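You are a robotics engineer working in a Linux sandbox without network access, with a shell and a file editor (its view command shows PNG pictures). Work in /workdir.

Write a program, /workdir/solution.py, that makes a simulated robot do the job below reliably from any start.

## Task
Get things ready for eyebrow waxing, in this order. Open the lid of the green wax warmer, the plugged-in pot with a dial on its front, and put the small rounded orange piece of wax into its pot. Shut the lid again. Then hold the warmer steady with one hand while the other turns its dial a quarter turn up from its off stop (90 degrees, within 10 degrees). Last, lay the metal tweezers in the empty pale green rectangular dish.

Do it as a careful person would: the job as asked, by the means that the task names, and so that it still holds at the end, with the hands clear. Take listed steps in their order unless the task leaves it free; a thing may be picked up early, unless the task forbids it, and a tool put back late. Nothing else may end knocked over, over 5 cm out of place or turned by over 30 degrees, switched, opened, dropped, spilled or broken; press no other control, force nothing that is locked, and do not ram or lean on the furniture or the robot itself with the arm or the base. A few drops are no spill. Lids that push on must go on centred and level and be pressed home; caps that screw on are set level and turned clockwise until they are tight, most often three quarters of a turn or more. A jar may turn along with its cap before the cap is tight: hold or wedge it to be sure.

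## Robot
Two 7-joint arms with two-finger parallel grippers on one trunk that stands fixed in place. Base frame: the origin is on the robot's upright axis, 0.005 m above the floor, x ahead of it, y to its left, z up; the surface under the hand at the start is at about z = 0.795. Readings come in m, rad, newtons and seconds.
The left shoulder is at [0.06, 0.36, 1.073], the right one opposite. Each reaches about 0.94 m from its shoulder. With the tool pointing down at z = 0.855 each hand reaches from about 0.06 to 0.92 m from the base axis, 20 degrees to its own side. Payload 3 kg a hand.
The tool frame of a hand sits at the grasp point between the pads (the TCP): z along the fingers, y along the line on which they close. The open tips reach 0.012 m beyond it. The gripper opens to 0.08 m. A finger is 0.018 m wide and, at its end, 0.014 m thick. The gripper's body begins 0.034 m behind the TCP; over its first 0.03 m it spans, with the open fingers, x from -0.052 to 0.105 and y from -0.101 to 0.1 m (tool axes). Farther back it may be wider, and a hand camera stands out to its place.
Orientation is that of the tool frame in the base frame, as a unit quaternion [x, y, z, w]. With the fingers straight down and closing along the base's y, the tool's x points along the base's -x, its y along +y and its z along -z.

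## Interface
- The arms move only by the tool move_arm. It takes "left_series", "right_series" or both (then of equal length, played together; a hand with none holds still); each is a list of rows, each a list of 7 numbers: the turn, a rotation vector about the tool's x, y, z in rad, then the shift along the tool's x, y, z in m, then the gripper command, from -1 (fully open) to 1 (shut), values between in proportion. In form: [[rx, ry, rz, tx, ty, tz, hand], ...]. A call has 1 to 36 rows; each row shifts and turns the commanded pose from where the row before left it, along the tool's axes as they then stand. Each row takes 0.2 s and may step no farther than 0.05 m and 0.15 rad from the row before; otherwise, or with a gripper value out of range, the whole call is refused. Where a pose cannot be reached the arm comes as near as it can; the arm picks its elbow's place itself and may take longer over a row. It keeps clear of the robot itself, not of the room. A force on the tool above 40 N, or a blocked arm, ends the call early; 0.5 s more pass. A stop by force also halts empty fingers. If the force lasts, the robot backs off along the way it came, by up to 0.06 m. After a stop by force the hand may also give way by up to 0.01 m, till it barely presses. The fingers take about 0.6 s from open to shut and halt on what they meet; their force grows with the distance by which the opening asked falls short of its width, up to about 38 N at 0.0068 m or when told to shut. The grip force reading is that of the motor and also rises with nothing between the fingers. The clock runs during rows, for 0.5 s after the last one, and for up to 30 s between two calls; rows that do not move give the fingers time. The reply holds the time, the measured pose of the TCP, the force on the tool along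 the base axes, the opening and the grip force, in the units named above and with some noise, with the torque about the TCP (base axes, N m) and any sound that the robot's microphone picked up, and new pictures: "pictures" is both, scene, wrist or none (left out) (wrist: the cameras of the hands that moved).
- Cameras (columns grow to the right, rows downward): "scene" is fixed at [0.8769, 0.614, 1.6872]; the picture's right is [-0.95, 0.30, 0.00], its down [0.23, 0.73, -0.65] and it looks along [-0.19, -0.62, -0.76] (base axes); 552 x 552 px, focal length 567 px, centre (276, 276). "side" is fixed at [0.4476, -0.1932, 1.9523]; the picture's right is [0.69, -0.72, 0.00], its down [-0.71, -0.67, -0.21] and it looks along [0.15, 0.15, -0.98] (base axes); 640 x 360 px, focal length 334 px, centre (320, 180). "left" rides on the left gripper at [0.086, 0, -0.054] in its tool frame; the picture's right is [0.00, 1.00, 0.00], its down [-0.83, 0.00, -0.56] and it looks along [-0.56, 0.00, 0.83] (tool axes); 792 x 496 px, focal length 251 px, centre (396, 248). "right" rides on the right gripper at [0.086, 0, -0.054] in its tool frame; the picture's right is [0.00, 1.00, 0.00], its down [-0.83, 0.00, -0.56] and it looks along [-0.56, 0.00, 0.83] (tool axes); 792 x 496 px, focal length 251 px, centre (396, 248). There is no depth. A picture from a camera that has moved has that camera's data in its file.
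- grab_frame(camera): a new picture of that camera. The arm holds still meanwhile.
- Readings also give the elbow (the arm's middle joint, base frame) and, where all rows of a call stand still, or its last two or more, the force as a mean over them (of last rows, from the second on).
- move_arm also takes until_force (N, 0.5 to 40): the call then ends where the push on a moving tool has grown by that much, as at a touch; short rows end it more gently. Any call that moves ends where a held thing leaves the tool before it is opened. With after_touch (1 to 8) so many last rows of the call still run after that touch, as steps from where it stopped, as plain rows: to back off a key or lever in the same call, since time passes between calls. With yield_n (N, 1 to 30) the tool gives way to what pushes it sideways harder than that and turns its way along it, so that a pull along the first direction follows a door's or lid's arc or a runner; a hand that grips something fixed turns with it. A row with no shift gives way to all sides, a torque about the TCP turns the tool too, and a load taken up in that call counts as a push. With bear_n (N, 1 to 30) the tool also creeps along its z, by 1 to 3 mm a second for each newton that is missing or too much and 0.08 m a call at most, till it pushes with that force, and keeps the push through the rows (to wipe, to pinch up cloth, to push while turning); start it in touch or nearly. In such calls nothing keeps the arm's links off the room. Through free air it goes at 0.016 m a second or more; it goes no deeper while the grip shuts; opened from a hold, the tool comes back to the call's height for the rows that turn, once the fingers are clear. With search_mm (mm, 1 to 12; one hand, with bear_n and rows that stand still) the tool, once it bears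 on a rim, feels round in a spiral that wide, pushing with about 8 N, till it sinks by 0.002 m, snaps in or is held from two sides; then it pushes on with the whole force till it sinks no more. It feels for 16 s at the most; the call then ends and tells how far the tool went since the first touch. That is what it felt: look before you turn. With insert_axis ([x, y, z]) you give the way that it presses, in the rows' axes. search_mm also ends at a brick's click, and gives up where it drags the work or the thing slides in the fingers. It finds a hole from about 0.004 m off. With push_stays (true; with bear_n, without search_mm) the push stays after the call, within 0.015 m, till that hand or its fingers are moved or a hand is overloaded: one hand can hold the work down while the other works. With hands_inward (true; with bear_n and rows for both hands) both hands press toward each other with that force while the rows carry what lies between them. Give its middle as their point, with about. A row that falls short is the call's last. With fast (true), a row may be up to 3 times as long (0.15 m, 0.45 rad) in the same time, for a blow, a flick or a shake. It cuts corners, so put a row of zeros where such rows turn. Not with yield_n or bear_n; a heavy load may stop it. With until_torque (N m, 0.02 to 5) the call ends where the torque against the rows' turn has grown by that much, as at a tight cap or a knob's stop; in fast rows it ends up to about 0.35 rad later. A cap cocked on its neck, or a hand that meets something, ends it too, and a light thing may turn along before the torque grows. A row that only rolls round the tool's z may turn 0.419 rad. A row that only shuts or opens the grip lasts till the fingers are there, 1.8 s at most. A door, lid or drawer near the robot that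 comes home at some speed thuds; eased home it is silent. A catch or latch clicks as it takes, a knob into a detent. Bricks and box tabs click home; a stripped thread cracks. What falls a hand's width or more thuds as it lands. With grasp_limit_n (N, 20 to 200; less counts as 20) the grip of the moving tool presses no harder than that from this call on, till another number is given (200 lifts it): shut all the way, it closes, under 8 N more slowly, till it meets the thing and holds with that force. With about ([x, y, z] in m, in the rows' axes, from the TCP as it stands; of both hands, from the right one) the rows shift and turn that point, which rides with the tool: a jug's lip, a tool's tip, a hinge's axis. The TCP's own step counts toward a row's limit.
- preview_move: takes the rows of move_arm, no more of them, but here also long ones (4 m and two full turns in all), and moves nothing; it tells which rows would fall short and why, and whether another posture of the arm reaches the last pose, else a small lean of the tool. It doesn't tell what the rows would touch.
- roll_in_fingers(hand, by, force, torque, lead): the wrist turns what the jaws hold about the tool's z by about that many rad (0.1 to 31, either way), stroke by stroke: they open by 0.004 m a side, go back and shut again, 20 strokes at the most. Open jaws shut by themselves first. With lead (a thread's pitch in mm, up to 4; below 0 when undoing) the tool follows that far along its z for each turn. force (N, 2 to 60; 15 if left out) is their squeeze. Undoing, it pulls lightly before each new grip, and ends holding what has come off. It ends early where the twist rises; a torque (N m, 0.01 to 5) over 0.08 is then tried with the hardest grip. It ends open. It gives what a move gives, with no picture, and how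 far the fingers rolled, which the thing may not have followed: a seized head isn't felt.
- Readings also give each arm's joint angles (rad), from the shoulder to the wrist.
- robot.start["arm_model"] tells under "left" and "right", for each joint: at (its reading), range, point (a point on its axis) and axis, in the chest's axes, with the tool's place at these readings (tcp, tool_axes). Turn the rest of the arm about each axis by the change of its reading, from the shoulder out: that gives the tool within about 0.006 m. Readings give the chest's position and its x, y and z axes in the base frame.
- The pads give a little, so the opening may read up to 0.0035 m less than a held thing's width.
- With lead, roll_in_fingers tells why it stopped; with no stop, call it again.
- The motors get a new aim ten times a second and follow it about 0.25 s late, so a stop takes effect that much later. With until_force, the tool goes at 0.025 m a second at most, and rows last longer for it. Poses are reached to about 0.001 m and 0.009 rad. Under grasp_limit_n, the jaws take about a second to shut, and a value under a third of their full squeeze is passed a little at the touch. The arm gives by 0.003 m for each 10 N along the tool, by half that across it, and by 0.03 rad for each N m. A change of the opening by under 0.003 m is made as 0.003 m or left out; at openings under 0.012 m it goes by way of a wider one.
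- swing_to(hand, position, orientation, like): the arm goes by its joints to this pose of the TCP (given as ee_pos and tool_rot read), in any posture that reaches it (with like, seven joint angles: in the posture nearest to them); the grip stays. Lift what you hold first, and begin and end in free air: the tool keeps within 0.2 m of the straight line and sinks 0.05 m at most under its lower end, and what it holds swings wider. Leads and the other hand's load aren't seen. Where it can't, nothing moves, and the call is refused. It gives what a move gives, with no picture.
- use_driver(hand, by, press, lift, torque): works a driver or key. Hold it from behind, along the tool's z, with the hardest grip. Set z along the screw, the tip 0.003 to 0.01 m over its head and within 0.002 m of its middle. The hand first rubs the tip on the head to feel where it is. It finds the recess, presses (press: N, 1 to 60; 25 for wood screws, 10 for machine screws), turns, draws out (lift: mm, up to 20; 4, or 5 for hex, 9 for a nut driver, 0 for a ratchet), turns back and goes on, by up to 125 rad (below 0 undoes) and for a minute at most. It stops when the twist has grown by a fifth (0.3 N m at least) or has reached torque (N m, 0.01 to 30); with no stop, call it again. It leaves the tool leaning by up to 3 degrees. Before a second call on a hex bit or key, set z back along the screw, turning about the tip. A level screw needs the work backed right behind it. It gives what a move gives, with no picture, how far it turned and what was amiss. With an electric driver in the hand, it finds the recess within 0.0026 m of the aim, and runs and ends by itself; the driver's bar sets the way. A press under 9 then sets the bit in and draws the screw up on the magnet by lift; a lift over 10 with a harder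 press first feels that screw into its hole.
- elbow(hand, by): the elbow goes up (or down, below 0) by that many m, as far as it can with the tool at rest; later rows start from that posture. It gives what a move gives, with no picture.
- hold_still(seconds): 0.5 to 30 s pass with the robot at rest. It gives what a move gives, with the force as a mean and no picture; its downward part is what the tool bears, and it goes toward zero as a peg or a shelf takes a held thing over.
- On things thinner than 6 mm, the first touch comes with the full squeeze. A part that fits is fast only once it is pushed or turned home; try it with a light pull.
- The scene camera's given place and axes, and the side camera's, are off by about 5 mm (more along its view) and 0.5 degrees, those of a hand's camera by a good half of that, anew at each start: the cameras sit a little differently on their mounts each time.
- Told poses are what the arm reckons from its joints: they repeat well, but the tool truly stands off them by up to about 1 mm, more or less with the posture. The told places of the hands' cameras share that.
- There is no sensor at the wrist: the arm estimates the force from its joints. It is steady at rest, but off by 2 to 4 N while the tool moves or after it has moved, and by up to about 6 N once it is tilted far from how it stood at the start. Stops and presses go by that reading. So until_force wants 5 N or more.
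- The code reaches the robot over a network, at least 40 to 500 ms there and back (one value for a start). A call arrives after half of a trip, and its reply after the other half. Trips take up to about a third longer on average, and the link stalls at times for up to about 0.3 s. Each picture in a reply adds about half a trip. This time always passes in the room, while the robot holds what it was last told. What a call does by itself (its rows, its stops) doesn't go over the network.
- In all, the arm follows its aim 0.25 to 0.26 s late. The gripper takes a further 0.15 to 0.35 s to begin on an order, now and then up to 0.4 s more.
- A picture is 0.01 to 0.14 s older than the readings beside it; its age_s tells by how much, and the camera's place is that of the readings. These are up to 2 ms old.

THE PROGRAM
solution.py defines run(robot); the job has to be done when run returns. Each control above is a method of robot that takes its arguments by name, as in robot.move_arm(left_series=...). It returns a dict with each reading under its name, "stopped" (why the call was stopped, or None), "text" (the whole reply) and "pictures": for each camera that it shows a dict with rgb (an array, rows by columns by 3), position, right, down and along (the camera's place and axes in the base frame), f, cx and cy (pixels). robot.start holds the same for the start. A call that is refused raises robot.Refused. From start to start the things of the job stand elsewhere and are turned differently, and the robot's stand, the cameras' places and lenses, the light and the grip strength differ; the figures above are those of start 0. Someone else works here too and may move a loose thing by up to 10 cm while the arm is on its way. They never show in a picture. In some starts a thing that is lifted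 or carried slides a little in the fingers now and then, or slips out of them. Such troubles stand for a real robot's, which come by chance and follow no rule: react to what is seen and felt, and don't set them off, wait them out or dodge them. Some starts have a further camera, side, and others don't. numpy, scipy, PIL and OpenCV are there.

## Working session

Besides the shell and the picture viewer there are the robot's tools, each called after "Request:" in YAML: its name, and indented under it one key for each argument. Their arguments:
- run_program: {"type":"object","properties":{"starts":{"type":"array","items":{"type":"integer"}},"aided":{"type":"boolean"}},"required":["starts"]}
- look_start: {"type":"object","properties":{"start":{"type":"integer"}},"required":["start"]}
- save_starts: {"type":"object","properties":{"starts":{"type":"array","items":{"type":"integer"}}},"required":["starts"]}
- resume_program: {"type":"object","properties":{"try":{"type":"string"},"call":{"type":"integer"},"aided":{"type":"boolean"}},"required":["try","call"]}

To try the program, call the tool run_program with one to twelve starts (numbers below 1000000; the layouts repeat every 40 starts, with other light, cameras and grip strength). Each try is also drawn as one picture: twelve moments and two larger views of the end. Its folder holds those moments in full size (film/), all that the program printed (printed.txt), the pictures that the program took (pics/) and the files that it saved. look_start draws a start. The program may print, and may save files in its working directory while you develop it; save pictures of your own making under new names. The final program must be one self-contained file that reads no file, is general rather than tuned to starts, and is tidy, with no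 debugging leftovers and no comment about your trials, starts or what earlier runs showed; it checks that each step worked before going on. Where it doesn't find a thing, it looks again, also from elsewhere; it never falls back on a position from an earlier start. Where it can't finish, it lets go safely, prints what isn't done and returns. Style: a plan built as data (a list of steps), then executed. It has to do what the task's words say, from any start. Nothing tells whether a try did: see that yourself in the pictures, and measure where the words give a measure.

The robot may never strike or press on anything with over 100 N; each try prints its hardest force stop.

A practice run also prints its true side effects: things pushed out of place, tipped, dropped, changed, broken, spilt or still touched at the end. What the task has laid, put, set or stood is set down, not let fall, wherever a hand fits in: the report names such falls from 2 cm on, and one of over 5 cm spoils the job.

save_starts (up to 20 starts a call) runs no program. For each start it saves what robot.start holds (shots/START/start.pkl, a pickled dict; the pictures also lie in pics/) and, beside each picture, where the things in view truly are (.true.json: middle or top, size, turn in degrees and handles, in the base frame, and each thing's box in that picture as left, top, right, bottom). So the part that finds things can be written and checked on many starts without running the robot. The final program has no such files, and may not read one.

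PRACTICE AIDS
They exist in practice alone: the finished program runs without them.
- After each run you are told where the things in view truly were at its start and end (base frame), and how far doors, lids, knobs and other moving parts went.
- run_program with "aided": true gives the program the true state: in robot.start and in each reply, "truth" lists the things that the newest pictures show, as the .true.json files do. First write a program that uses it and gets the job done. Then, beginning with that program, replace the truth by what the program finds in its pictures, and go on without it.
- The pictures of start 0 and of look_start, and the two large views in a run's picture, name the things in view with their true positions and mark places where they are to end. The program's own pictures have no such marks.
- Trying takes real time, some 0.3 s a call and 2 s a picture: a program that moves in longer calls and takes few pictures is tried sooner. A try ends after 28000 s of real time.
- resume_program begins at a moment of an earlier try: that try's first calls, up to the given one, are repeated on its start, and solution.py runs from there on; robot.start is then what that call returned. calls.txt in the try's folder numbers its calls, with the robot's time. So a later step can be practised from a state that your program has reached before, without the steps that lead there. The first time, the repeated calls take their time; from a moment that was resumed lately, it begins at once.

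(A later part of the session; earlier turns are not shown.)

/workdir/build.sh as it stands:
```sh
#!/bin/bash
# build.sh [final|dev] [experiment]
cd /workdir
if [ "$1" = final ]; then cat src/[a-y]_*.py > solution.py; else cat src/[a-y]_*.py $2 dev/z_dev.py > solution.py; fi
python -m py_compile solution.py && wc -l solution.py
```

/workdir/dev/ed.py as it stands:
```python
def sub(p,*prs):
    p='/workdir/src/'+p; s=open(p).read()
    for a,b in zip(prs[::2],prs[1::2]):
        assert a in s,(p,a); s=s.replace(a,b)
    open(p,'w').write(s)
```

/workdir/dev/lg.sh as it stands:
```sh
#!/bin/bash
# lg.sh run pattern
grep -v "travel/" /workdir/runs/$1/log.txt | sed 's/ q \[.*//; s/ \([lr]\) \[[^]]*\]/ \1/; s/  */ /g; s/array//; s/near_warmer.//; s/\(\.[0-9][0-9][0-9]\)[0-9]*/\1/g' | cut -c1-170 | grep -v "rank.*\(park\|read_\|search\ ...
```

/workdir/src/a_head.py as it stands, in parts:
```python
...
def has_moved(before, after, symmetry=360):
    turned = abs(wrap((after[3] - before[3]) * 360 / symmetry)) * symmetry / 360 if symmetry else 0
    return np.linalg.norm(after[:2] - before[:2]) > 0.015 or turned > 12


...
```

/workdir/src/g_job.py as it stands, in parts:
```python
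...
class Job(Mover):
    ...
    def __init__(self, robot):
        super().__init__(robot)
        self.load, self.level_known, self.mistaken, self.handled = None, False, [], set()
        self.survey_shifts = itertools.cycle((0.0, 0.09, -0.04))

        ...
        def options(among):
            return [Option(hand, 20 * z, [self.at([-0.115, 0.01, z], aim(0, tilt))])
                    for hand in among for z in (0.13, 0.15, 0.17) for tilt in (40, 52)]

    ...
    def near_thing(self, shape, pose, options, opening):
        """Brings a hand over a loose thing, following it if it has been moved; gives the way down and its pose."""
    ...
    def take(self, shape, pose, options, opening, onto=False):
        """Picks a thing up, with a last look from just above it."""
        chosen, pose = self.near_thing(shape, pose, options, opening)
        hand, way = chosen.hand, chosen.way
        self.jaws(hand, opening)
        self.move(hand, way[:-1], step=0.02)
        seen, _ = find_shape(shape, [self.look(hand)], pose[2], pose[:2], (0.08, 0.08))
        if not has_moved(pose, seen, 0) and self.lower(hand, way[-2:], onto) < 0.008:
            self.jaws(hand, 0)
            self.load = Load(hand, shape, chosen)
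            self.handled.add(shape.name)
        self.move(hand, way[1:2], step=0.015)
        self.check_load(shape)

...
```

View /workdir/dev/m.jpg

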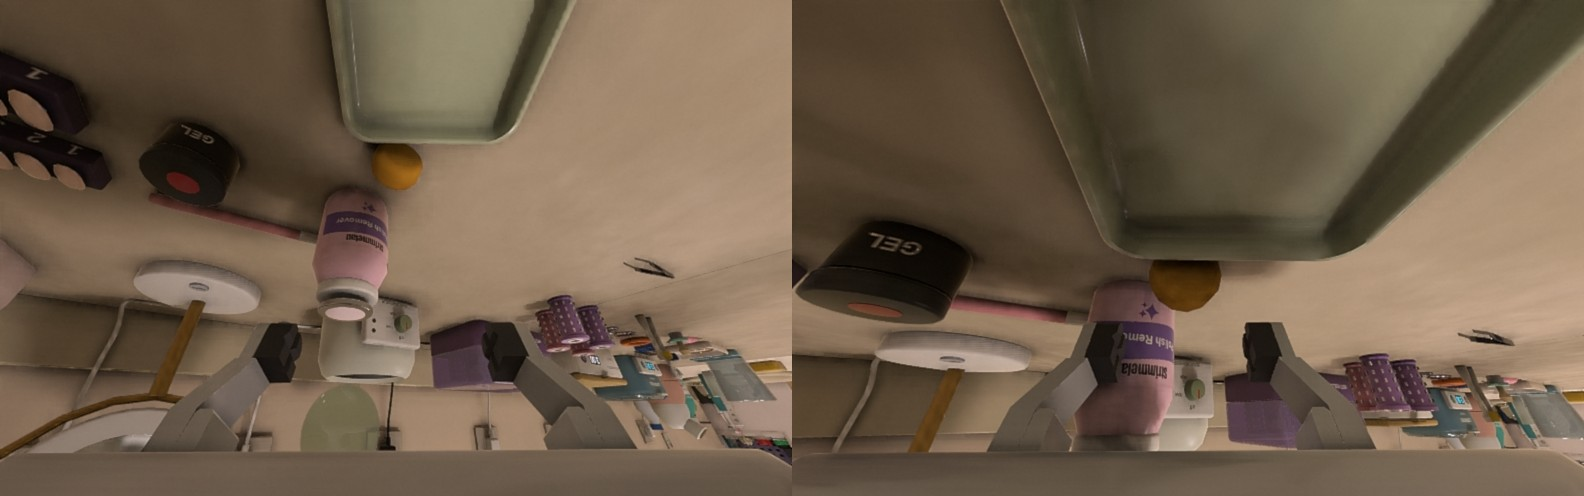

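```bash
cd /workdir && cat src/a_head.py src/f_body.py
```

```text
"""Gets things ready for eyebrow waxing: wax into the warmer, dial up, tweezers into the dish.

Lengths are in m and angles in degrees, except for joint angles and rotation vectors.
"""
import itertools
from collections import namedtuple
from functools import partial

import cv2
import numpy as np
from scipy import ndimage
from scipy.spatial.distance import cdist
from scipy.spatial.transform import Rotation

HANDS = ("left", "right")
SIDE = {"left": 1, "right": -1}
OTHER = {"left": "right", "right": "left"}
X, Y, Z = np.eye(3)
JAW, TIP, GRIP = 0.08, 0.012, 20
ROUGH_COUNTER = 0.795
PAD_OUTLINE = np.array([[9, 1, 9.4], [9, 9.1, 9.4], [9, 8.8, -5.8], [-9, 8.5, -5], [-9, 1, -5]]) / 1000
NEAR_POSTURE = 0.15
CLEAR, AT_BODY, AT_LID = range(3)  # what of the warmer the fingers are meant to touch
SEED_SPREAD = np.array([0.9, 0.6, 0.9, 0.2, 1.1, 0.6, 1.4])

# Balls round the robot: (x, y, z, radius) in tool axes; (toward elbow, inward, radius) from the wrist.
FINGER_BALLS = [(0, side * y, z, r) for side in (1, -1)
                for y, z, r in ((0.007, 0.004, 0.01), (0.013, -0.012, 0.01), (0.016, -0.026, 0.012))]
HAND_BALLS = ([(0, y, z, 0.023) for y in np.linspace(-0.081, 0.081, 7) for z in (-0.057, -0.09)]
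              + [(x, y, -0.041, 0.008) for x in (-0.013, 0.013) for y in np.linspace(-0.093, 0.093, 9)]
              + [(0, 0.072, -0.13, 0.022), (0, -0.072, -0.13, 0.022), (-0.039, 0, -0.058, 0.02), (-0.039, 0, -0.072, 0.02),
                 (0.08, 0.013, -0.052, 0.008), (0.08, -0.013, -0.052, 0.008),
                 (0.093, 0, -0.064, 0.025), (0.068, 0, -0.075, 0.01), (0.045, 0, -0.085, 0.01)])
WRIST_BALLS = [(0, 0, z, r) for z, r in ((-0.25, 0.045), (-0.21, 0.048), (-0.17, 0.046), (-0.14, 0.046))]
FOREARM_BALLS = [(0.36, 0, 0.06), (0.29, 0, 0.06), (0.23, 0.005, 0.058), (0.18, 0.035, 0.048),
                 (0.13, 0.065, 0.04), (0.07, 0.085, 0.04), (0, 0.08, 0.053), (0, 0.04, 0.05)]

# The warmer, in its own frame: origin under its axis, x toward its back, z up.
BODY_RADIUS, SHOULDER_Z, RIM_RADIUS, RIM_Z = 0.075, 0.078, 0.066, 0.0985
PROFILE = [(BODY_RADIUS, 0.01), (BODY_RADIUS, SHOULDER_Z), (RIM_RADIUS, RIM_Z)]
LID_PROFILE, LID_TOP = [(0.0635, 0.099), (0.0635, 0.1025), (0.0445, 0.12)], 0.121
TAB_BOX = [-0.0765, -0.014, 0.1006], [-0.0625, 0.014, 0.105]
POT_RADIUS, POT_FLOOR = 0.052, 0.056
PANEL_X, PANEL_HALF, PANEL_LOW, PANEL_HIGH = -0.082, 0.0434, 0.0095, 0.069
LAMPS, LAMP_RADIUS = np.array([[-0.0815, -0.0326, 0.0411], [-0.0815, -0.0326, 0.0542]]), 0.0032
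DIAL_FACE, DIAL_RADIUS = np.array([-0.0964, 0.0105, 0.0417]), 0.011
HINGE, TAB, TAB_WIDTH = np.array([0.0677, 0.0, 0.1018]), np.array([-0.0725, 0.0, 0.1028]), 0.030
HOLD_POINT, HOLD_FORCE = np.array([0.07, 0.0, 0.089]), 10
WARMER_LEAST = 0.36
LID_GOALS, LID_WIDE, LID_OPEN, LID_RAISED = (94, 90, 86, 82, 78, 74), 82.0, 72.0, 55.0
LID_SHUT, LID_HOME, PUSH_LAG = 3.0, -2.0, 5.3
DIAL_GOAL, DIAL_TOLERANCE = 90.0, 6.0
STATIONS = [(0.55, 0.2, 0.485), (0.5, 0.2, 0.455), (0.5, 0.265, 0.455)]
LOOKOUTS = [(0.42, 0.22, 0.34), (0.56, 0.19, 0.28), (0.37, 0.42, 0.28), (0.68, 0.24, 0.36)]
LEANS = [(-16, 16), (-12, 12), (-20, 4), (-4, 20), (-24, -5), (5, 24)]
TAB_OPENING, WAX_OPENING, HOLD_OPENING, DIAL_OPENING, TWEEZERS_OPENING = 0.048, 0.052, 0.069, 0.036, 0.036

WAX_RADIUS, WAX_HEIGHT = 0.016, 0.018
TWEEZERS_BELLY, SKEWS = 0.019, (0, 12, -12, 24, -24)
DISH_LENGTH, DISH_WIDTH, DISH_HEIGHT, DISH_FLOOR = 0.130, 0.095, 0.018, 0.0045


class Trouble(Exception):
    """A step did not work out; it may be tried again."""


class Lost(Trouble):
    """The warmer has to be found anew."""


class Cramped(Trouble):
    """The map of the counter leaves an arm no room; if that lasts, the map is made anew."""


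# ---------------------------------------------------------------- geometry

def unit(v):
    v = np.asarray(v, float)
    return v / (np.linalg.norm(v, axis=-1, keepdims=True) + 1e-12)


def spin(axis, degrees):
    """Rotation matrices about one unit axis, for an angle or an array of angles."""
    k = np.cross(np.eye(3), axis)
    a = np.radians(degrees)[..., None, None]
    return np.eye(3) + np.sin(a) * k + (1 - np.cos(a)) * (k @ k)


def aim(heading=0.0, tilt=0.0, roll=0.0):
    """Tool axes, tilted from straight down toward the heading; at roll 0 the camera trails below."""
    return spin(Z, heading) @ spin(Y, 180.0 - tilt) @ spin(Z, roll)


def wrap(degrees):
    return (degrees + 180.0) % 360.0 - 180.0


def bearing(v):
    return np.degrees(np.arctan2(v[..., 1], v[..., 0]))


def place(poses, points):
    """Points of a thing's frame in the base frame, for one pose (x, y, z, yaw) or many."""
    poses, points = np.asarray(poses, float), np.asarray(points, float)
    turned = points @ np.swapaxes(spin(Z, poses[..., 3]), -1, -2)
    return turned + (poses[:3] if poses.ndim == 1 else poses[:, None, :3])


def has_moved(before, after, symmetry=360):
    turned = abs(wrap((after[3] - before[3]) * 360 / symmetry)) * symmetry / 360 if symmetry else 0
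    return np.linalg.norm(after[:2] - before[:2]) > 0.015 or turned > 12


def ring(centre, radius, u, v, count=16):
    a = np.linspace(0, 2 * np.pi, count, endpoint=False)[:, None]
    return np.asarray(centre) + radius * (np.cos(a) * u + np.sin(a) * v)


def strokes(corners, count=1, closed=False):
    """An outline as short strokes, count to a side: rows 2i and 2i + 1 are the ends of one."""
    corners = np.asarray(corners, float)
    ends = np.roll(corners, -1, 0) if closed else corners[1:]
    t = ((np.arange(count)[:, None] + [0.45, 0.55]) / count).reshape(-1, 1)
    return np.concatenate([a + t * (b - a) for a, b in zip(corners, ends)])


def level_grid(centre, reach, pitch, z):
    """Points on a level rectangle; x grows along the first axis, y along the second."""
    x, y = (np.arange(c - r, c + r, pitch) for c, r in zip(centre, reach))
    return np.dstack(np.broadcast_arrays(x[:, None], y, z))


def peaks(image, size, count):
    """Flat indices of the highest local maxima."""
    tops = np.flatnonzero(image == ndimage.maximum_filter(image, size))
    return tops[np.argsort(-image.ravel()[tops])[:count]]


def climb(score, start, spread, rounds=12, samples=160):
    """Maximises a score that rates many parameter vectors at once (cross-entropy search)."""
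    rng = np.random.default_rng(0)
    mean, root = np.array(start, float), np.diag(np.asarray(spread, float))
    best = mean
    for _ in range(rounds):
        trial = mean + rng.standard_normal((samples, len(root))) @ root
        trial[0], trial[1] = best, mean
        rating = score(trial)
        elite = trial[np.argsort(-rating)[:samples // 7]]
        root = (elite - (mean + elite.mean(0)) / 2) / np.sqrt(len(elite))
        best, mean = elite[0], elite.mean(0)
    return best, float(rating.max())



# ---------------------------------------------------------------- moving

Option = namedtuple("Option", "hand cost way detail postures", defaults=(None, None))


def between(start, end, step, turn):
    """Poses after start up to end, at most step m and turn rad apart."""
    twist = Rotation.from_matrix(start[1].T @ end[1]).as_rotvec()
    count = int(max(np.linalg.norm(end[0] - start[0]) / step, np.linalg.norm(twist) / turn)) + 1
    return [(start[0] + (end[0] - start[0]) * t, start[1] @ Rotation.from_rotvec(twist * t).as_matrix())
            for t in np.arange(1, count + 1) / count]


def shifted(pose, by):
    return pose[0] + by, pose[1]


def backed(pose, distance):
    return shifted(pose, -distance * pose[1][:, 2])


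class Body:
    """The robot's calls and its newest readings."""

    def __init__(self, robot):
        self.robot, self.readings = robot, dict(robot.start)
        self.arms = {hand: Arm(robot.start, hand) for hand in HANDS}
        self.asked = {hand: JAW for hand in HANDS}
        self.offsets = {}

    def call(self, name, **arguments):
        reply = getattr(self.robot, name)(**arguments)
        self.readings.update(reply)
        return reply

    def pose(self, hand):
        return np.array(self.readings[hand + "_ee_pos"]), Rotation.from_quat(self.readings[hand + "_tool_rot"]).as_matrix()

    def joints(self, hand):
        return np.array(self.readings[hand + "_joint angles"])

    def opening(self, hand):
        return self.readings[hand + "_grip_width"]

    def look(self, hand):
        picture = self.call("grab_frame", camera=hand)["pictures"][hand]
        if hand not in self.offsets:
            self.offsets[hand] = camera_offset(picture, *self.pose(hand), self.opening(hand))
        return hand_view(picture, self.offsets[hand], *self.pose(hand), self.opening(hand))

    def play(self, hand, rows, **options):
        grip = 1 - 2 * self.asked[hand] / JAW
        return self.call("move_arm", **{hand + "_series": [[*map(float, row), grip] for row in rows]}, **options)

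    def jaws(self, hand, opening):
        if opening != self.asked[hand]:
            self.asked[hand] = min(opening, JAW)
            self.play(hand, np.zeros((1, 6)), grasp_limit_n=GRIP)
        return self.opening(hand)

    def move(self, hand, way, step=0.03, turn=0.12, **options):
        """Goes through poses in straight lines; tells whether it got to the last one unstopped."""
        poses = [self.pose(hand)]
        for pose in way:
            poses += between(poses[-1], pose, step, turn)
        rows = [np.r_[Rotation.from_matrix(a[1].T @ b[1]).as_rotvec(), (b[0] - a[0]) @ a[1]] for a, b in zip(poses, poses[1:])]
        for i in range(0, len(rows), 36):
            if self.play(hand, rows[i:i + 36], **options)["stopped"]:
                return False
        return np.linalg.norm(self.pose(hand)[0] - way[-1][0]) < 0.006

    def swing(self, hand, q):
        position, axes = self.arms[hand].tool(q)
        reply = self.call("swing_to", hand=hand, position=position.tolist(),
                          orientation=Rotation.from_matrix(axes).as_quat().tolist(), like=q.tolist())
        return not reply["stopped"]


class Mover(Body):
    """Chooses hands, tool poses and postures that keep clear of the room and of the other arm."""

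    def __init__(self, robot):
        super().__init__(robot)
        self.warmer, self.lid, self.clutter = None, 0.0, None

    def arms_crowding(self, hand, balls, theirs):
        """How near one arm's balls, in many postures, come to those of the other arm."""
        apart = (cdist(balls.reshape(-1, 3), theirs) - self.arms[OTHER[hand]].radii).min(1)
        return np.maximum(1.25 - (apart.reshape(len(balls), -1) - self.arms[hand].radii).min(1) / 0.04, 0)

    def crowding(self, hand, q, opening, touching=CLEAR, alone=False):
        """For each posture, how near its parts come to things: 0 with room to spare, over 1 in touch."""
        arm, other = self.arms[hand], OTHER[hand]
        balls = arm.balls(q, opening)
        theirs = self.arms[other].balls(self.joints(other)[None], self.opening(other))[0]
        loose = self.clutter.distance(balls) - arm.radii
        warmer = warmer_distance(balls, self.warmer, 0.0 if touching == AT_LID else self.lid) - arm.radii
        exact = np.minimum(warmer, balls[..., 2] - self.warmer[2] - arm.radii)
        gaps = [(np.minimum(loose, exact)[:, arm.links] - 0.008) / 0.04,
                (loose[:, arm.hand.start:] + 0.004) / 0.03, exact[:, arm.hand] / 0.008]
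        if touching == CLEAR:
            gaps.append(warmer[:, arm.fingers] / 0.02)
        return np.array([np.maximum(1 - gap.min(1), 0) for gap in gaps] + [self.arms_crowding(hand, balls, theirs) * (not alone)]).T

    def rank(self, options, opening=JAW, touching=CLEAR, alone=False, seeds=None):
        """The ways that an arm can follow, best first, with its postures. All have as many poses."""
        ranking, seeds = [], seeds or max(8, 240 // max(len(options), 6))
        for hand in sorted({option.hand for option in options}):
            arm, now = self.arms[hand], self.joints(hand)
            mine = [option for option in options if option.hand == hand]
            which = np.repeat(np.arange(len(mine)), seeds)
            q = np.clip(arm.at + np.random.default_rng(1).normal(size=(len(which), 7)) * SEED_SPREAD, arm.low, arm.high)
            q[::seeds] = now
            trace, worst = np.zeros((len(q), 0, 7)), 0.0
            for poses in zip(*[option.way for option in mine]):
                position, axes = (np.array(part)[which] for part in zip(*poses))
                q, reached = arm.solve(q, position, axes, 10 if trace.size else 25)
                stiff = 1.15 - np.minimum(q - arm.low, arm.high - q).min(1) / 0.25
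                worst = np.maximum(worst, np.c_[self.crowding(hand, q, opening, touching, alone), stiff])
                keep = reached & (worst.max(1) < 1)
                trace, q, worst, which = np.hstack([trace, q[:, None]])[keep], q[keep], worst[keep], which[keep]
                if not keep.any():
                    break
            strain = 0.1 * np.linalg.norm(trace[:, 0] - now, axis=1) + 0.05 * np.linalg.norm(trace[:, 0] - arm.at, axis=1)
            strain += 0.15 * (np.abs(trace[:, 0] - now).max(1) > NEAR_POSTURE)
            ranking += [mine[i]._replace(cost=mine[i].cost + extra, postures=postures)
                        for i, extra, postures in zip(which, strain + 2 * (worst ** 2).sum(1), trace)]
        return sorted(ranking, key=lambda option: option.cost)

    def travel(self, hand, goal):
        """Brings an arm into a posture, by way of raised ones where the direct way is crowded."""
        arm, now = self.arms[hand], self.joints(hand)
        if np.abs(goal - now).max() < 0.02:
            return

        def raised(q, by):
            position, axes = arm.tool(q)
            return arm.solve(q[None], position + by, axes)[0][0]

        def cost(route):
            path = np.vstack([np.linspace(a, b, 15) for a, b in zip([now] + route, route)])
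            crowding = self.crowding(hand, path, self.opening(hand))
            worse = np.maximum(crowding.max(0) - crowding[[0, -1]].max(0), 0)
            length = np.linalg.norm(np.diff(path, axis=0), axis=1).sum()
            return 100 * (worse[crowding.max(0) > 0.9] > 0.1).any() + 5 * worse.sum() + 0.3 * length + 0.1 * len(route)

        lifts = [0.08 * Z, 0.16 * Z - 0.08 * X, 0.2 * Z - 0.2 * X + 0.15 * SIDE[hand] * Y]
        outs, ins = ([[]] + [[raised(q, by)] for by in lifts] for q in (now, goal))
        route = min((a + b + c + [goal] for a in outs for b in ([], [arm.at]) for c in ins), key=cost)
        if cost(route) > 100:
            raise Cramped("no free way for the arm")
        for a, b in zip([now] + route, route):
            for q in np.linspace(a, b, int(np.abs(b - a)[:6].max() / 1.2) + 2)[1:]:
                near = np.abs(q - self.joints(hand)).max() < NEAR_POSTURE
                if not (self.move(hand, [arm.tool(q)]) if near else self.swing(hand, q)):
                    raise Trouble("the arm was stopped on its way")

    def best(self, options, opening, touching, alone=False):
        ranking = self.rank(options, opening, touching, alone)
        if not ranking:
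            raise Cramped("no arm gets there with room to spare")
        return ranking[0]

    def prefer(self, options, opening=JAW, touching=CLEAR):
        """The hand that suits best; the other one is taken out of its way."""
        hand = self.best(options, opening, touching, alone=True).hand
        self.park(OTHER[hand])
        return hand

    def go(self, options, opening=JAW, touching=CLEAR):
        """Chooses among ways and brings the hand to the first pose of the chosen one."""
        chosen = self.best(options, opening, touching)
        self.travel(chosen.hand, chosen.postures[0])
        return chosen

    def park(self, hand):
        rest = (np.array([0.38, 0.45 * SIDE[hand], self.warmer[2] + 0.38]), aim())
        if np.linalg.norm(self.pose(hand)[0] - rest[0]) > 0.03:
            self.go([Option(hand, 0, [rest])])

    def clear_hands(self):
        for hand in HANDS:
            self.park(hand)
```

```bash
cd /workdir/dev && cat e8.py && PYTHONPATH=. python - <<'E'
from ed import sub
sub('g_job.py',
'''        """Picks a thing up, with a last look from just above it."""
        chosen, pose = self.near_thing(shape, pose, options, opening)
''','''        """Picks a thing up, with a last look from just above it. After misses, other grips get a turn."""
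        misses = sum(not has_moved(pose, spot, 0) for spot in self.sought)
        self.sought.append(pose)

        def varied(*seen):
            rng = np.random.default_rng(misses)
            return [option._replace(cost=option.cost + 0.3 * misses * rng.random()) for option in options(*seen)]

        chosen, pose = self.near_thing(shape, pose, varied, opening)
''',
'''        if not has_moved(pose, seen, 0) and self.lower''','''        if (misses or not has_moved(pose, seen, 0)) and self.lower''',
'''        self.load, self.level_known, self.mistaken, self.handled = None, False, [], set()
''','''        self.load, self.level_known = None, False
        self.mistaken, self.sought, self.handled = [], [], set()
''')
E
cd .. && ./build.sh dev dev/e8.py
```

```text
_tr=Job.travel; _drops={'wax':[.5,1.0],'tweezers':[.5,1.0]}
def _travel(self,hand,goal):
    if self.load and self.load.hand==hand and _drops[self.load.shape.name] and np.abs(goal-self.joints(hand)).max()>.1:
        f=_drops[self.load.shape.name].pop(0)
        if f==1: _tr(self,hand,goal)
        else: self.move(hand,[(self.pose(hand)[0]+.06*Z,self.pose(hand)[1]@spin(X,12)@spin(Y,15))])
        self.asked[hand]=self.opening(hand)+.01; self.play(hand,np.zeros((1,6))); self.asked[hand]=0; self.play(hand,np.zeros((1,6)))
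        raise Trouble('injected drop')
    _tr(self,hand,goal)
Job.travel=_travel
PLAN[:]=[s for s in PLAN if s.action not in(Job.shut_lid,Job.turn_dial)]
1337 solution.py
```

Request:
run_program:
  starts: [26]
  aided: true

```text
start 26: the program ran to its end; ended at 302 s after 173 calls; force stops 0; side effects: tweezers was dropped, not set down; picture: runs/024_start26/film.png
truly, at the start (base frame, m): wax warmer lid middle [0.835, -0.045, 0.913], turned to -0.0 degrees (shut 0.0, open 100.0); wax block middle [0.562, 0.015, 0.814], turned -161.0 degrees; wax warmer middle [0.832, -0.044, 0.854], turned -92.0 degrees; wax warmer dial middle [0.747, -0.032, 0.846], turned to 0.0 degrees (shut 0.0, open 140.0); tweezers middle [0.525, 0.185, 0.808], turned -174.0 degrees; wax dish middle [0.459, -0.19, 0.814], turned -152.0 degrees; makeup mirror head middle [0.848, -0.285, 1.037], turned to 0.0 degrees (shut 0.0, open 40.0); dabber dish middle [0.607, -0.167, 0.895], slid to -0.0 (shut 0.0, open 0.004); gel pot lid middle [0.603, -0.277, 0.832], turned -92.0 degrees; first false fingernail middle [0.601, -0.345, 0.824], turned -92.0 degrees; second false fingernail middle [0.601, -0.361, 0.824], turned -92.0 degrees; third false fingernail middle [0.6, -0.377, 0.824], turned -92.0 degrees; fourth false fingernail middle [0.6, -0.393, 0.824], turned -92.0 degrees; fifth false fingernail middle [0.599, -0.409, 0.824], turned -92.0 degrees; first false fingernail middle [0.651, -0.347, 0.824], turned -92.0 degrees; polish remover dabber middle [0.607, -0.167, 0.846], turned -92.0 degrees
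truly, at the end (base frame, m): wax warmer lid middle [0.917, -0.049, 0.974], turned to 93.5 degrees (shut 0.0, open 100.0); wax block middle [0.83, -0.045, 0.87], turned 89.0 degrees; wax warmer middle [0.834, -0.046, 0.854], turned -92.0 degrees; wax warmer dial middle [0.748, -0.032, 0.846], turned to 0.0 degrees (shut 0.0, open 140.0); tweezers middle [0.458, -0.189, 0.812], turned 116.0 degrees; wax dish middle [0.458, -0.188, 0.814], turned -151.0 degrees; spare toothbrush head middle [0.615, 0.418, 0.843], turned -92.0 degrees; spare toothbrush head middle [0.614, 0.388, 0.843], turned -92.0 degrees; fifth false fingernail middle [0.599, -0.409, 0.824], turned -92.0 degrees; fourth false fingernail middle [0.6, -0.393, 0.824], turned -92.0 degrees; third false fingernail middle [0.6, -0.377, 0.824], turned -92.0 degrees; second false fingernail middle [0.601, -0.361, 0.824], turned -92.0 degrees; first false fingernail middle [0.601, -0.345, 0.824], turned -92.0 degrees; press-on nail stand middle [0.6, -0.377, 0.814], turned -92.0 degrees
truly, parts that move: wax warmer lid turns from 0 (shut) to 100 (open) degrees: -0 at the start, -0 to 93.5 on the way, 93.5 at the end; wax warmer dial turns from 0 (shut) to 140 (open) degrees: 0 at the start, 0 to 0 on the way, 0 at the end; makeup mirror head turns from 0 (shut) to 40 (open) degrees: 0 at the start, 0 to 0 on the way, 0 at the end; dabber dish slides from 0 (shut) to 4 (open) mm: -0 at the start, -0 to -0 on the way, -0 at the end; mirror light button slides from 0 (shut) to 2 (open) mm: -0 at the start, -0 to -0 on the way, -0 at the end; roller set switch turns from -11 (shut) to 11 (open) degrees: -11 at the start, -11 to -11 on the way, -11 at the end; roller set lid turns from 0 (shut) to 92 (open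) degrees: -0 at the start, -0 to -0 on the way, -0 at the end; nail care drawer slides from 0 (shut) to 425 (open) mm: 74.7 at the start, 74.7 to 74.7 on the way, 74.7 at the end
put the wax into the pot: injected drop
put the wax into the pot: injected drop
lay the tweezers in the dish: injected drop
lay the tweezers in the dish: injected drop
Done.
```

```bash
cd /workdir && ./build.sh dev && cat dev/sum.sh && dev/lg.sh 024_start26 "lay_tweezers" | cut -c1-200 | grep -E "rank|jaws" | head -20
```

```text
1325 solution.py
#!/bin/bash
# warmer track, thuds, stops, scores of loose things
for d in /workdir/runs/$1_start*; do echo "== $(basename $d): $(grep -o 'TRUE W.*' $d/log.txt | sed 's/TRUE W//; s/  */ /g; s/\[ /[/; s/\[\([^ ]*\) \([^ ]*\) [^]]*\]/\1,\2/; s/ dial.*//' | uniq | tr '\n' ';')"
grep -E "heard|REFUSED|PRINT" $d/log.txt | grep -v "twist_dial.*click" | sed 's/ [lr] \[.*w / /' | cut -c1-150
grep STOP $d/log.txt | grep -v "steady\|lay_tweezers.*lower\|shut_lid/lead" | sed 's/ \([lr]\) \[[^]]*\]/ \1/; s/  */ /g'| cut -c1-130
grep find_shape $d/log.txt | sed 's/.*find_shape \(..\).*, \(0\...\).*/\1 \2/' | tr '\n' ' '; echo; done
 rank lay_tweezers 30 96 left cost 2.28 0.0 crowd [0. 0.44 0. 0. 0. ]
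 rank lay_tweezers 30 78 right cost 2.38 -0.0 crowd [0. 0.44 0. 0. 2.53]
 rank lay_tweezers/prefer/best 80 393 right cost 2.67 None crowd [0. 0. 0. 0. 0.]
 rank lay_tweezers/take/near_thing/go/best 30 78 right cost 2.38 -0.0 crowd [0. 0.44 0. 0. 0. ]
 rank lay_tweezers/take/near_thing/go/best 30 74 right cost 2.10 -0.0 crowd [0. 0.49 0. 0. 0. ]
119 207.4 lay_tweezers/take/jaws/jaws r [-321.1 218.5 142.5] F [-2.2 -1.9 0.9] w 0.035
124 216.6 lay_tweezers/take/jaws/jaws r [-319.1 220. 12.9] F [-0.8 -1.6 1.2] w 0.013
 rank lay_tweezers/near_thing/go/best 40 190 right cost 0.39 None crowd [0. 0. 0. 0. 0.]
130 225.3 lay_tweezers/search/jaws/jaws r [-320.9 220.1 132.4] F [-1.4 0.1 -0.4] w 0.079
 rank lay_tweezers 30 34 left cost 1.93 -0.019 crowd [0. 0.03 0. 0. 0. ]
 rank lay_tweezers 30 30 right cost 2.09 -0.019 crowd [0. 0.03 0. 0. 2.26]
 rank lay_tweezers/prefer/best 80 378 left cost 2.35 None crowd [0. 0. 0. 0. 0.]
 rank lay_tweezers/take/near_thing/go/best 30 34 left cost 1.93 -0.019 crowd [0. 0.03 0. 0. 0. ]
 rank lay_tweezers/take/near_thing/go/best 30 34 left cost 1.72 -0.019 crowd [0. 0.13 0. 0. 0. ]
139 242.3 lay_tweezers/take/jaws/jaws l [-302.8 255.6 142.1] F [0.1 2. 1. ] w 0.036
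144 251.2 lay_tweezers/take/jaws/jaws l [-302.7 256.7 13.5] F [ 0. -0.3 2.6] w 0.009
 rank lay_tweezers/near_thing/go/best 40 204 left cost 0.42 None crowd [0. 0. 0. 0. 0.]
150 262.0 lay_tweezers/search/jaws/jaws l [-388.2 -169.3 146.2] F [-0.6 0.1 0.6] w 0.079
 rank lay_tweezers 30 135 left cost 0.39 0.019 crowd [0. 0. 0. 0. 1.91]
 rank lay_tweezers 30 124 right cost 0.29 0.019 crowd [0. 0. 0. 0. 0.]
```

Request:
run_program:
  starts: [103,106,17]
  aided: true

```text
start 103: the program ran to its end; ended at 362 s after 155 calls; force stops 0; side effects: none; picture: runs/025_start103/film.png
truly, at the start (base frame, m): wax warmer lid middle [0.842, 0.111, 0.921], turned to 5.8 degrees (shut 0.0, open 100.0); wax block middle [0.45, -0.013, 0.814], turned -111.0 degrees; wax warmer middle [0.838, 0.11, 0.854], turned -84.0 degrees; wax warmer dial middle [0.752, 0.111, 0.846], turned to 0.0 degrees (shut 0.0, open 140.0); tweezers middle [0.616, 0.199, 0.808], turned 62.0 degrees; wax dish middle [0.428, -0.242, 0.814], turned -15.0 degrees; makeup mirror head middle [0.889, -0.126, 1.037], turned to 0.0 degrees (shut 0.0, open 40.0); dabber dish middle [0.633, -0.044, 0.895], slid to -0.0 (shut 0.0, open 0.004); hot roller middle [0.607, 0.39, 0.836], turned -84.0 degrees; gel pot lid middle [0.645, -0.153, 0.832], turned -84.0 degrees; hot roller middle [0.616, 0.31, 0.836], turned -84.0 degrees; hot roller middle [0.658, 0.355, 0.836], turned -84.0 degrees; first false fingernail middle [0.653, -0.221, 0.825], turned -84.0 degrees; second false fingernail middle [0.655, -0.237, 0.825], turned -84.0 degrees; third false fingernail middle [0.657, -0.253, 0.825], turned -84.0 degrees; hot roller middle [0.649, 0.435, 0.836], turned -84.0 degrees
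truly, at the end (base frame, m): wax warmer lid middle [0.839, 0.109, 0.914], turned to -0.0 degrees (shut 0.0, open 100.0); wax block middle [39.814, 22.206, -99.986], turned -118.0 degrees; wax warmer middle [0.836, 0.109, 0.854], turned -83.0 degrees; wax warmer dial middle [0.75, 0.108, 0.846], turned to 90.0 degrees (shut 0.0, open 140.0); tweezers middle [0.424, -0.241, 0.812], turned 75.0 degrees; wax dish middle [0.428, -0.242, 0.814], turned -15.0 degrees; fan timer dial middle [0.292, -0.679, 1.2], turned to 0.0 degrees (shut 0.0, open 270.0); spare toothbrush head middle [0.56, 0.506, 0.843], turned -84.0 degrees; spare toothbrush head middle [0.557, 0.536, 0.843], turned -84.0 degrees; hot roller middle [0.607, 0.39, 0.836], turned -84.0 degrees; hot roller middle [0.616, 0.31, 0.836], turned -84.0 degrees
truly, parts that move: wax warmer lid turns from 0 (shut) to 100 (open) degrees: 5.8 at the start, 0 to 92.6 on the way, -0 at the end; wax warmer dial turns from 0 (shut) to 140 (open) degrees: 0 at the start, 0 to 90 on the way, 90 at the end; makeup mirror head turns from 0 (shut) to 40 (open) degrees: 0 at the start, 0 to 0 on the way, 0 at the end; dabber dish slides from 0 (shut) to 4 (open) mm: -0 at the start, -0 to -0 on the way, -0 at the end; fan timer dial turns from 0 (shut) to 270 (open) degrees: 0 at the start, 0 to 0 on the way, 0 at the end; roller set switch turns from -11 (shut) to 11 (open) degrees: -11 at the start, -11 to -11 on the way, -11 at the end; roller set lid turns from 0 (shut) to 92 (open) degrees: -0 at the start, -0 to -0 on the way, -0 at the end; mirror light button slides from 0 (shut) to 2 (open) mm: -0 at the start, -0 to -0 on the way, -0 at the end
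Done.

start 106: the program ran to its end; ended at 315 s after 147 calls; force stops 0; side effects: none; picture: runs/025_start106/film.png
truly, at the start (base frame, m): wax warmer lid middle [0.79, -0.043, 0.927], turned to 15.7 degrees (shut 0.0, open 100.0); wax block middle [0.512, 0.017, 0.809], turned -161.0 degrees; wax warmer middle [0.782, -0.043, 0.849], turned -92.0 degrees; wax warmer dial middle [0.697, -0.03, 0.841], turned to 0.0 degrees (shut 0.0, open 140.0); tweezers middle [0.475, 0.186, 0.803], turned -174.0 degrees; wax dish middle [0.409, -0.188, 0.809], turned -152.0 degrees; dabber dish middle [0.557, -0.166, 0.89], slid to -0.0 (shut 0.0, open 0.004); makeup mirror head middle [0.798, -0.283, 1.032], turned to 0.0 degrees (shut 0.0, open 40.0); polish remover dabber middle [0.557, -0.166, 0.842], turned -92.0 degrees; gel pot lid middle [0.553, -0.276, 0.827], turned -92.0 degrees; gel polish pot middle [0.553, -0.276, 0.811], turned -92.0 degrees; first false fingernail middle [0.551, -0.344, 0.82], turned -92.0 degrees; second false fingernail middle [0.551, -0.36, 0.82], turned -92.0 degrees; third false fingernail middle [0.55, -0.376, 0.82], turned -92.0 degrees; first false fingernail middle [0.601, -0.345, 0.82], turned -92.0 degrees; fourth false fingernail middle [0.55, -0.392, 0.82], turned -92.0 degrees
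truly, at the end (base frame, m): wax warmer lid middle [0.781, -0.045, 0.909], turned to -0.0 degrees (shut 0.0, open 100.0); wax block middle [42.525, 16.231, -99.991], turned -173.0 degrees; wax warmer middle [0.779, -0.044, 0.849], turned -91.0 degrees; wax warmer dial middle [0.693, -0.033, 0.841], turned to 88.8 degrees (shut 0.0, open 140.0); tweezers middle [0.41, -0.188, 0.807], turned 114.0 degrees; wax dish middle [0.409, -0.188, 0.809], turned -152.0 degrees; spare toothbrush head middle [0.565, 0.419, 0.838], turned -92.0 degrees; spare toothbrush head middle [0.564, 0.389, 0.838], turned -92.0 degrees; fifth false fingernail middle [0.549, -0.408, 0.82], turned -92.0 degrees; fourth false fingernail middle [0.55, -0.392, 0.82], turned -92.0 degrees; third false fingernail middle [0.55, -0.376, 0.82], turned -92.0 degrees; second false fingernail middle [0.551, -0.36, 0.82], turned -92.0 degrees; first false fingernail middle [0.551, -0.344, 0.82], turned -92.0 degrees; press-on nail stand middle [0.55, -0.376, 0.809], turned -92.0 degrees; fifth false fingernail middle [0.599, -0.409, 0.82], turned -92.0 degrees; fourth false fingernail middle [0.6, -0.393, 0.82], turned -92.0 degrees
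truly, parts that move: wax warmer lid turns from 0 (shut) to 100 (open) degrees: 15.7 at the start, 0 to 93.3 on the way, -0 at the end; wax warmer dial turns from 0 (shut) to 140 (open) degrees: 0 at the start, 0 to 88.8 on the way, 88.8 at the end; dabber dish slides from 0 (shut) to 4 (open) mm: -0 at the start, -0 to -0 on the way, -0 at the end; makeup mirror head turns from 0 (shut) to 40 (open) degrees: 0 at the start, 0 to 0 on the way, 0 at the end; mirror light button slides from 0 (shut) to 2 (open) mm: -0 at the start, -0 to -0 on the way, -0 at the end; roller set switch turns from -11 (shut) to 11 (open) degrees: -11 at the start, -11 to -11 on the way, -11 at the end; roller set lid turns from 0 (shut) to 92 (open) degrees: -0 at the start, -0 to -0 on the way, -0 at the end
Done.

start 17: the program ran to its end; ended at 311 s after 151 calls; force stops 0; side effects: none; picture: runs/025_start17/film.png
truly, at the start (base frame, m): wax warmer lid middle [0.87, -0.052, 0.922], turned to 17.0 degrees (shut 0.0, open 100.0); wax block middle [0.631, -0.065, 0.802], turned 135.0 degrees; wax warmer middle [0.862, -0.052, 0.842], turned -90.0 degrees; wax warmer dial middle [0.776, -0.042, 0.834], turned to 0.0 degrees (shut 0.0, open 140.0); tweezers middle [0.53, 0.173, 0.796], turned -159.0 degrees; wax dish middle [0.432, -0.394, 0.802], turned -176.0 degrees; dabber dish middle [0.641, -0.183, 0.883], slid to -0.0 (shut 0.0, open 0.004); makeup mirror head middle [0.886, -0.292, 1.025], turned to 0.0 degrees (shut 0.0, open 40.0); gel pot lid middle [0.641, -0.293, 0.82], turned -90.0 degrees; first false fingernail middle [0.642, -0.361, 0.813], turned -90.0 degrees; second false fingernail middle [0.642, -0.377, 0.813], turned -90.0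 degrees; third false fingernail middle [0.642, -0.393, 0.813], turned -90.0 degrees; fourth false fingernail middle [0.642, -0.409, 0.813], turned -90.0 degrees; fifth false fingernail middle [0.642, -0.425, 0.813], turned -90.0 degrees; polish remover dabber middle [0.641, -0.183, 0.835], turned -90.0 degrees; gel polish pot middle [0.641, -0.293, 0.804], turned -90.0 degrees
truly, at the end (base frame, m): wax warmer lid middle [0.863, -0.054, 0.902], turned to -0.0 degrees (shut 0.0, open 100.0); wax block middle [41.979, 17.745, -99.998], turned 164.0 degrees; wax warmer middle [0.86, -0.054, 0.842], turned -90.0 degrees; wax warmer dial middle [0.774, -0.043, 0.834], turned to 91.1 degrees (shut 0.0, open 140.0); tweezers middle [0.434, -0.391, 0.8], turned -91.0 degrees; wax dish middle [0.432, -0.396, 0.802], turned -176.0 degrees; fan timer dial middle [0.234, -0.778, 1.188], turned to 0.0 degrees (shut 0.0, open 270.0); spare toothbrush head middle [0.627, 0.402, 0.831], turned -90.0 degrees; spare toothbrush head middle [0.628, 0.372, 0.831], turned -90.0 degrees; fifth false fingernail middle [0.642, -0.425, 0.813], turned -90.0 degrees; fourth false fingernail middle [0.642, -0.409, 0.813], turned -90.0 degrees
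truly, parts that move: wax warmer lid turns from 0 (shut) to 100 (open) degrees: 17 at the start, -0 to 93.3 on the way, -0 at the end; wax warmer dial turns from 0 (shut) to 140 (open) degrees: 0 at the start, 0 to 91.1 on the way, 91.1 at the end; dabber dish slides from 0 (shut) to 4 (open) mm: -0 at the start, -0 to -0 on the way, -0 at the end; makeup mirror head turns from 0 (shut) to 40 (open) degrees: 0 at the start, 0 to 0 on the way, 0 at the end; mirror light button slides from 0 (shut) to 2 (open) mm: -0 at the start, -0 to -0 on the way, -0 at the end; roller set switch turns from -11 (shut) to 11 (open) degrees: -11 at the start, -11 to -11 on the way, -11 at the end; roller set lid turns from 0 (shut) to 92 (open) degrees: -0 at the start, -0 to -0 on the way, -0 at the end; nail care drawer slides from 0 (shut) to 425 (open) mm: 0 at the start, 0 to 0 on the way, 0 at the end
Done.
```

```bash
cd /workdir && dev/sum.sh 025; for s in 103 106 17; do dev/lg.sh 025_start$s "lay_tweezers" | cut -c1-170 | grep -E "best|jaws|lower" ; done
```

```text
== 025_start103:  0.841,0.11 lid 5.8; 0.843,0.11 lid 54.2; 0.843,0.11 lid 92.6; 0.839,0.109 lid -0.0;
PRINT Done.
wa 0.96 wa 0.97 wa 0.96 wa 0.92 di 0.70 tw 0.82 tw 0.82 tw 0.79 di 0.60 di 0.58 tw 0.73 
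== 025_start106:  0.785,-0.043 lid 15.7; 0.786,-0.043 lid 55.3; 0.786,-0.043 lid 93.3; 0.782,-0.045 lid -0.0;
PRINT Done.
wa 0.95 wa 0.96 wa 0.95 wa 0.88 di 0.77 tw 0.73 tw 0.83 tw 0.71 di 0.61 di 0.60 tw 0.86 
== 025_start17:  0.865,-0.051 lid 17.0; 0.864,-0.054 lid 55.8; 0.864,-0.054 lid 93.3; 0.863,-0.055 lid -0.0; 0.863,-0.054 lid -0.0;
PRINT Done.
wa 0.94 wa 0.95 wa 0.95 wa 0.91 di 0.82 tw 0.85 tw 0.84 tw 0.75 di 0.72 di 0.67 tw 0.82 
131 307.9 lay_tweezers/search/jaws/jaws r [-528. -494. 379.6] F [0.5 0.2 0.6] w 0.079
 rank lay_tweezers/prefer/best 80 374 left cost 1.97 None crowd [0. 0. 0. 0. 0.]
 rank lay_tweezers/take/near_thing/go/best 30 72 left cost 1.56 -0.0 crowd [0. 0.32 0. 0. 0. ]
 rank lay_tweezers/take/near_thing/go/best 30 74 left cost 1.20 -0.0 crowd [0. 0.23 0. 0. 0. ]
138 324.0 lay_tweezers/take/jaws/jaws l [-210.4 119.1 142.3] F [1.2 0.9 0.9] w 0.035
141 328.5 lay_tweezers/take/lower/move l [-209.4 118.9 36.4] F [0.3 0.1 1.8] w 0.035
142 332.3 lay_tweezers/take/lower/move l [-209.7 118.7 12.8] F [-0.1 0.7 1.1] w 0.035 STOP row 14 (left hand): the force on the tool changed by as much as 
143 334.6 lay_tweezers/take/jaws/jaws l [-209.7 118.6 13. ] F [0.2 1.2 0.4] w 0.012
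 rank lay_tweezers/near_thing/go/best 40 183 left cost 0.39 None crowd [0. 0. 0. 0. 0.]
 rank lay_tweezers/near_thing/go/best 40 171 left cost 0.08 None crowd [0. 0. 0. 0. 0.]
148 344.4 lay_tweezers/lower/move l [-454.5 -293.7 40.6] F [0.3 1.8 1.1] w 0.012
149 348.5 lay_tweezers/lower/move l [-455. -293.8 17. ] F [1.8 1.8 1.1] w 0.012 STOP row 15 (left hand): the force on the tool changed by as much as 
150 349.8 lay_tweezers/release/jaws/jaws l [-455. -293.8 17. ] F [1.7 1.7 0.9] w 0.024
152 354.2 lay_tweezers/jaws/jaws l [-453.8 -293.1 146.5] F [-0.2 0.2 -1.9] w 0.079
 rank lay_tweezers/prefer/best 80 378 right cost 2.55 None crowd [0. 0. 0. 0. 0.]
 rank lay_tweezers/take/near_thing/go/best 30 93 right cost 2.26 -0.0 crowd [0. 0.38 0. 0. 0. ]
 rank lay_tweezers/take/near_thing/go/best 30 110 right cost 1.85 -0.0 crowd [0. 0.33 0. 0. 0. ]
132 284.3 lay_tweezers/take/jaws/jaws r [-311.2 226.6 142.2] F [-2.9 -0.3 -0.2] w 0.035
135 288.4 lay_tweezers/take/lower/move r [-312.4 225.5 36.3] F [-2. -0.9 1.2] w 0.035
136 292.2 lay_tweezers/take/lower/move r [-311.5 225.8 12.1] F [-0.5 0. 0.5] w 0.035 STOP row 15 (right hand): the force on the tool changed by as much as
137 293.6 lay_tweezers/take/jaws/jaws r [-311.5 225.8 12.1] F [-0.1 -0.2 0.3] w 0.013
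 rank lay_tweezers/near_thing/go/best 40 180 right cost 0.38 None crowd [0. 0. 0. 0. 0.]
 rank lay_tweezers/near_thing/go/best 40 174 right cost 0.05 None crowd [0. 0. 0. 0. 0.]
141 301.5 lay_tweezers/lower/move r [-369.5 -150.3 40.4] F [-2. -0.3 0. ] w 0.013
142 305.3 lay_tweezers/lower/move r [-369. -150.5 16.1] F [-2.4 -0.8 0.8] w 0.013 STOP row 15 (right hand): the force on the tool changed by as much as
143 306.5 lay_tweezers/release/jaws/jaws r [-369. -150.6 16.1] F [-2.5 -0.8 0.9] w 0.025
145 311.1 lay_tweezers/jaws/jaws r [-370.1 -149.8 146.4] F [-1.8 -0.2 -0.5] w 0.08
 rank lay_tweezers/prefer/best 80 183 right cost 1.84 None crowd [0. 0. 0. 0. 0.]
 rank lay_tweezers/take/near_thing/go/best 30 123 right cost 1.16 -0.019 crowd [0. 0.34 0. 0. 0. ]
 rank lay_tweezers/take/near_thing/go/best 30 112 right cost 1.15 -0.019 crowd [0. 0.54 0. 0. 0. ]
135 278.6 lay_tweezers/take/jaws/jaws r [-330. 207.9 142.1] F [0. 0.1 1.3] w 0.035
138 281.9 lay_tweezers/take/lower/move r [-322.7 206. 36.2] F [-0.7 0.9 0.3] w 0.035
139 285.4 lay_tweezers/take/lower/move r [-322.2 205.8 12.1] F [-1.1 -0.3 2.7] w 0.035 STOP row 15 (right hand): the force on the tool changed by as much as
140 287.2 lay_tweezers/take/jaws/jaws r [-323.4 205.8 11.9] F [-1.2 -0.1 2.7] w 0.016
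 rank lay_tweezers/near_thing/go/best 40 172 right cost 0.62 None crowd [0. 0. 0. 0. 0.]
 rank lay_tweezers/near_thing/go/best 40 168 right cost 0.17 None crowd [0. 0. 0. 0. 0.]
145 296.4 lay_tweezers/lower/move r [-408. -341. 40.7] F [-0.8 0.1 0.7] w 0.016
146 300.1 lay_tweezers/lower/move r [-407.2 -341.6 15.2] F [-0.3 0.9 0.7] w 0.016 STOP row 15 (right hand): the force on the tool changed by as much as
147 301.2 lay_tweezers/release/jaws/jaws r [-407.1 -341.6 15.2] F [-0.2 0.9 0.8] w 0.028
149 305.2 lay_tweezers/jaws/jaws r [-408.3 -341.3 146.3] F [-0.9 0.8 1.3] w 0.080
```

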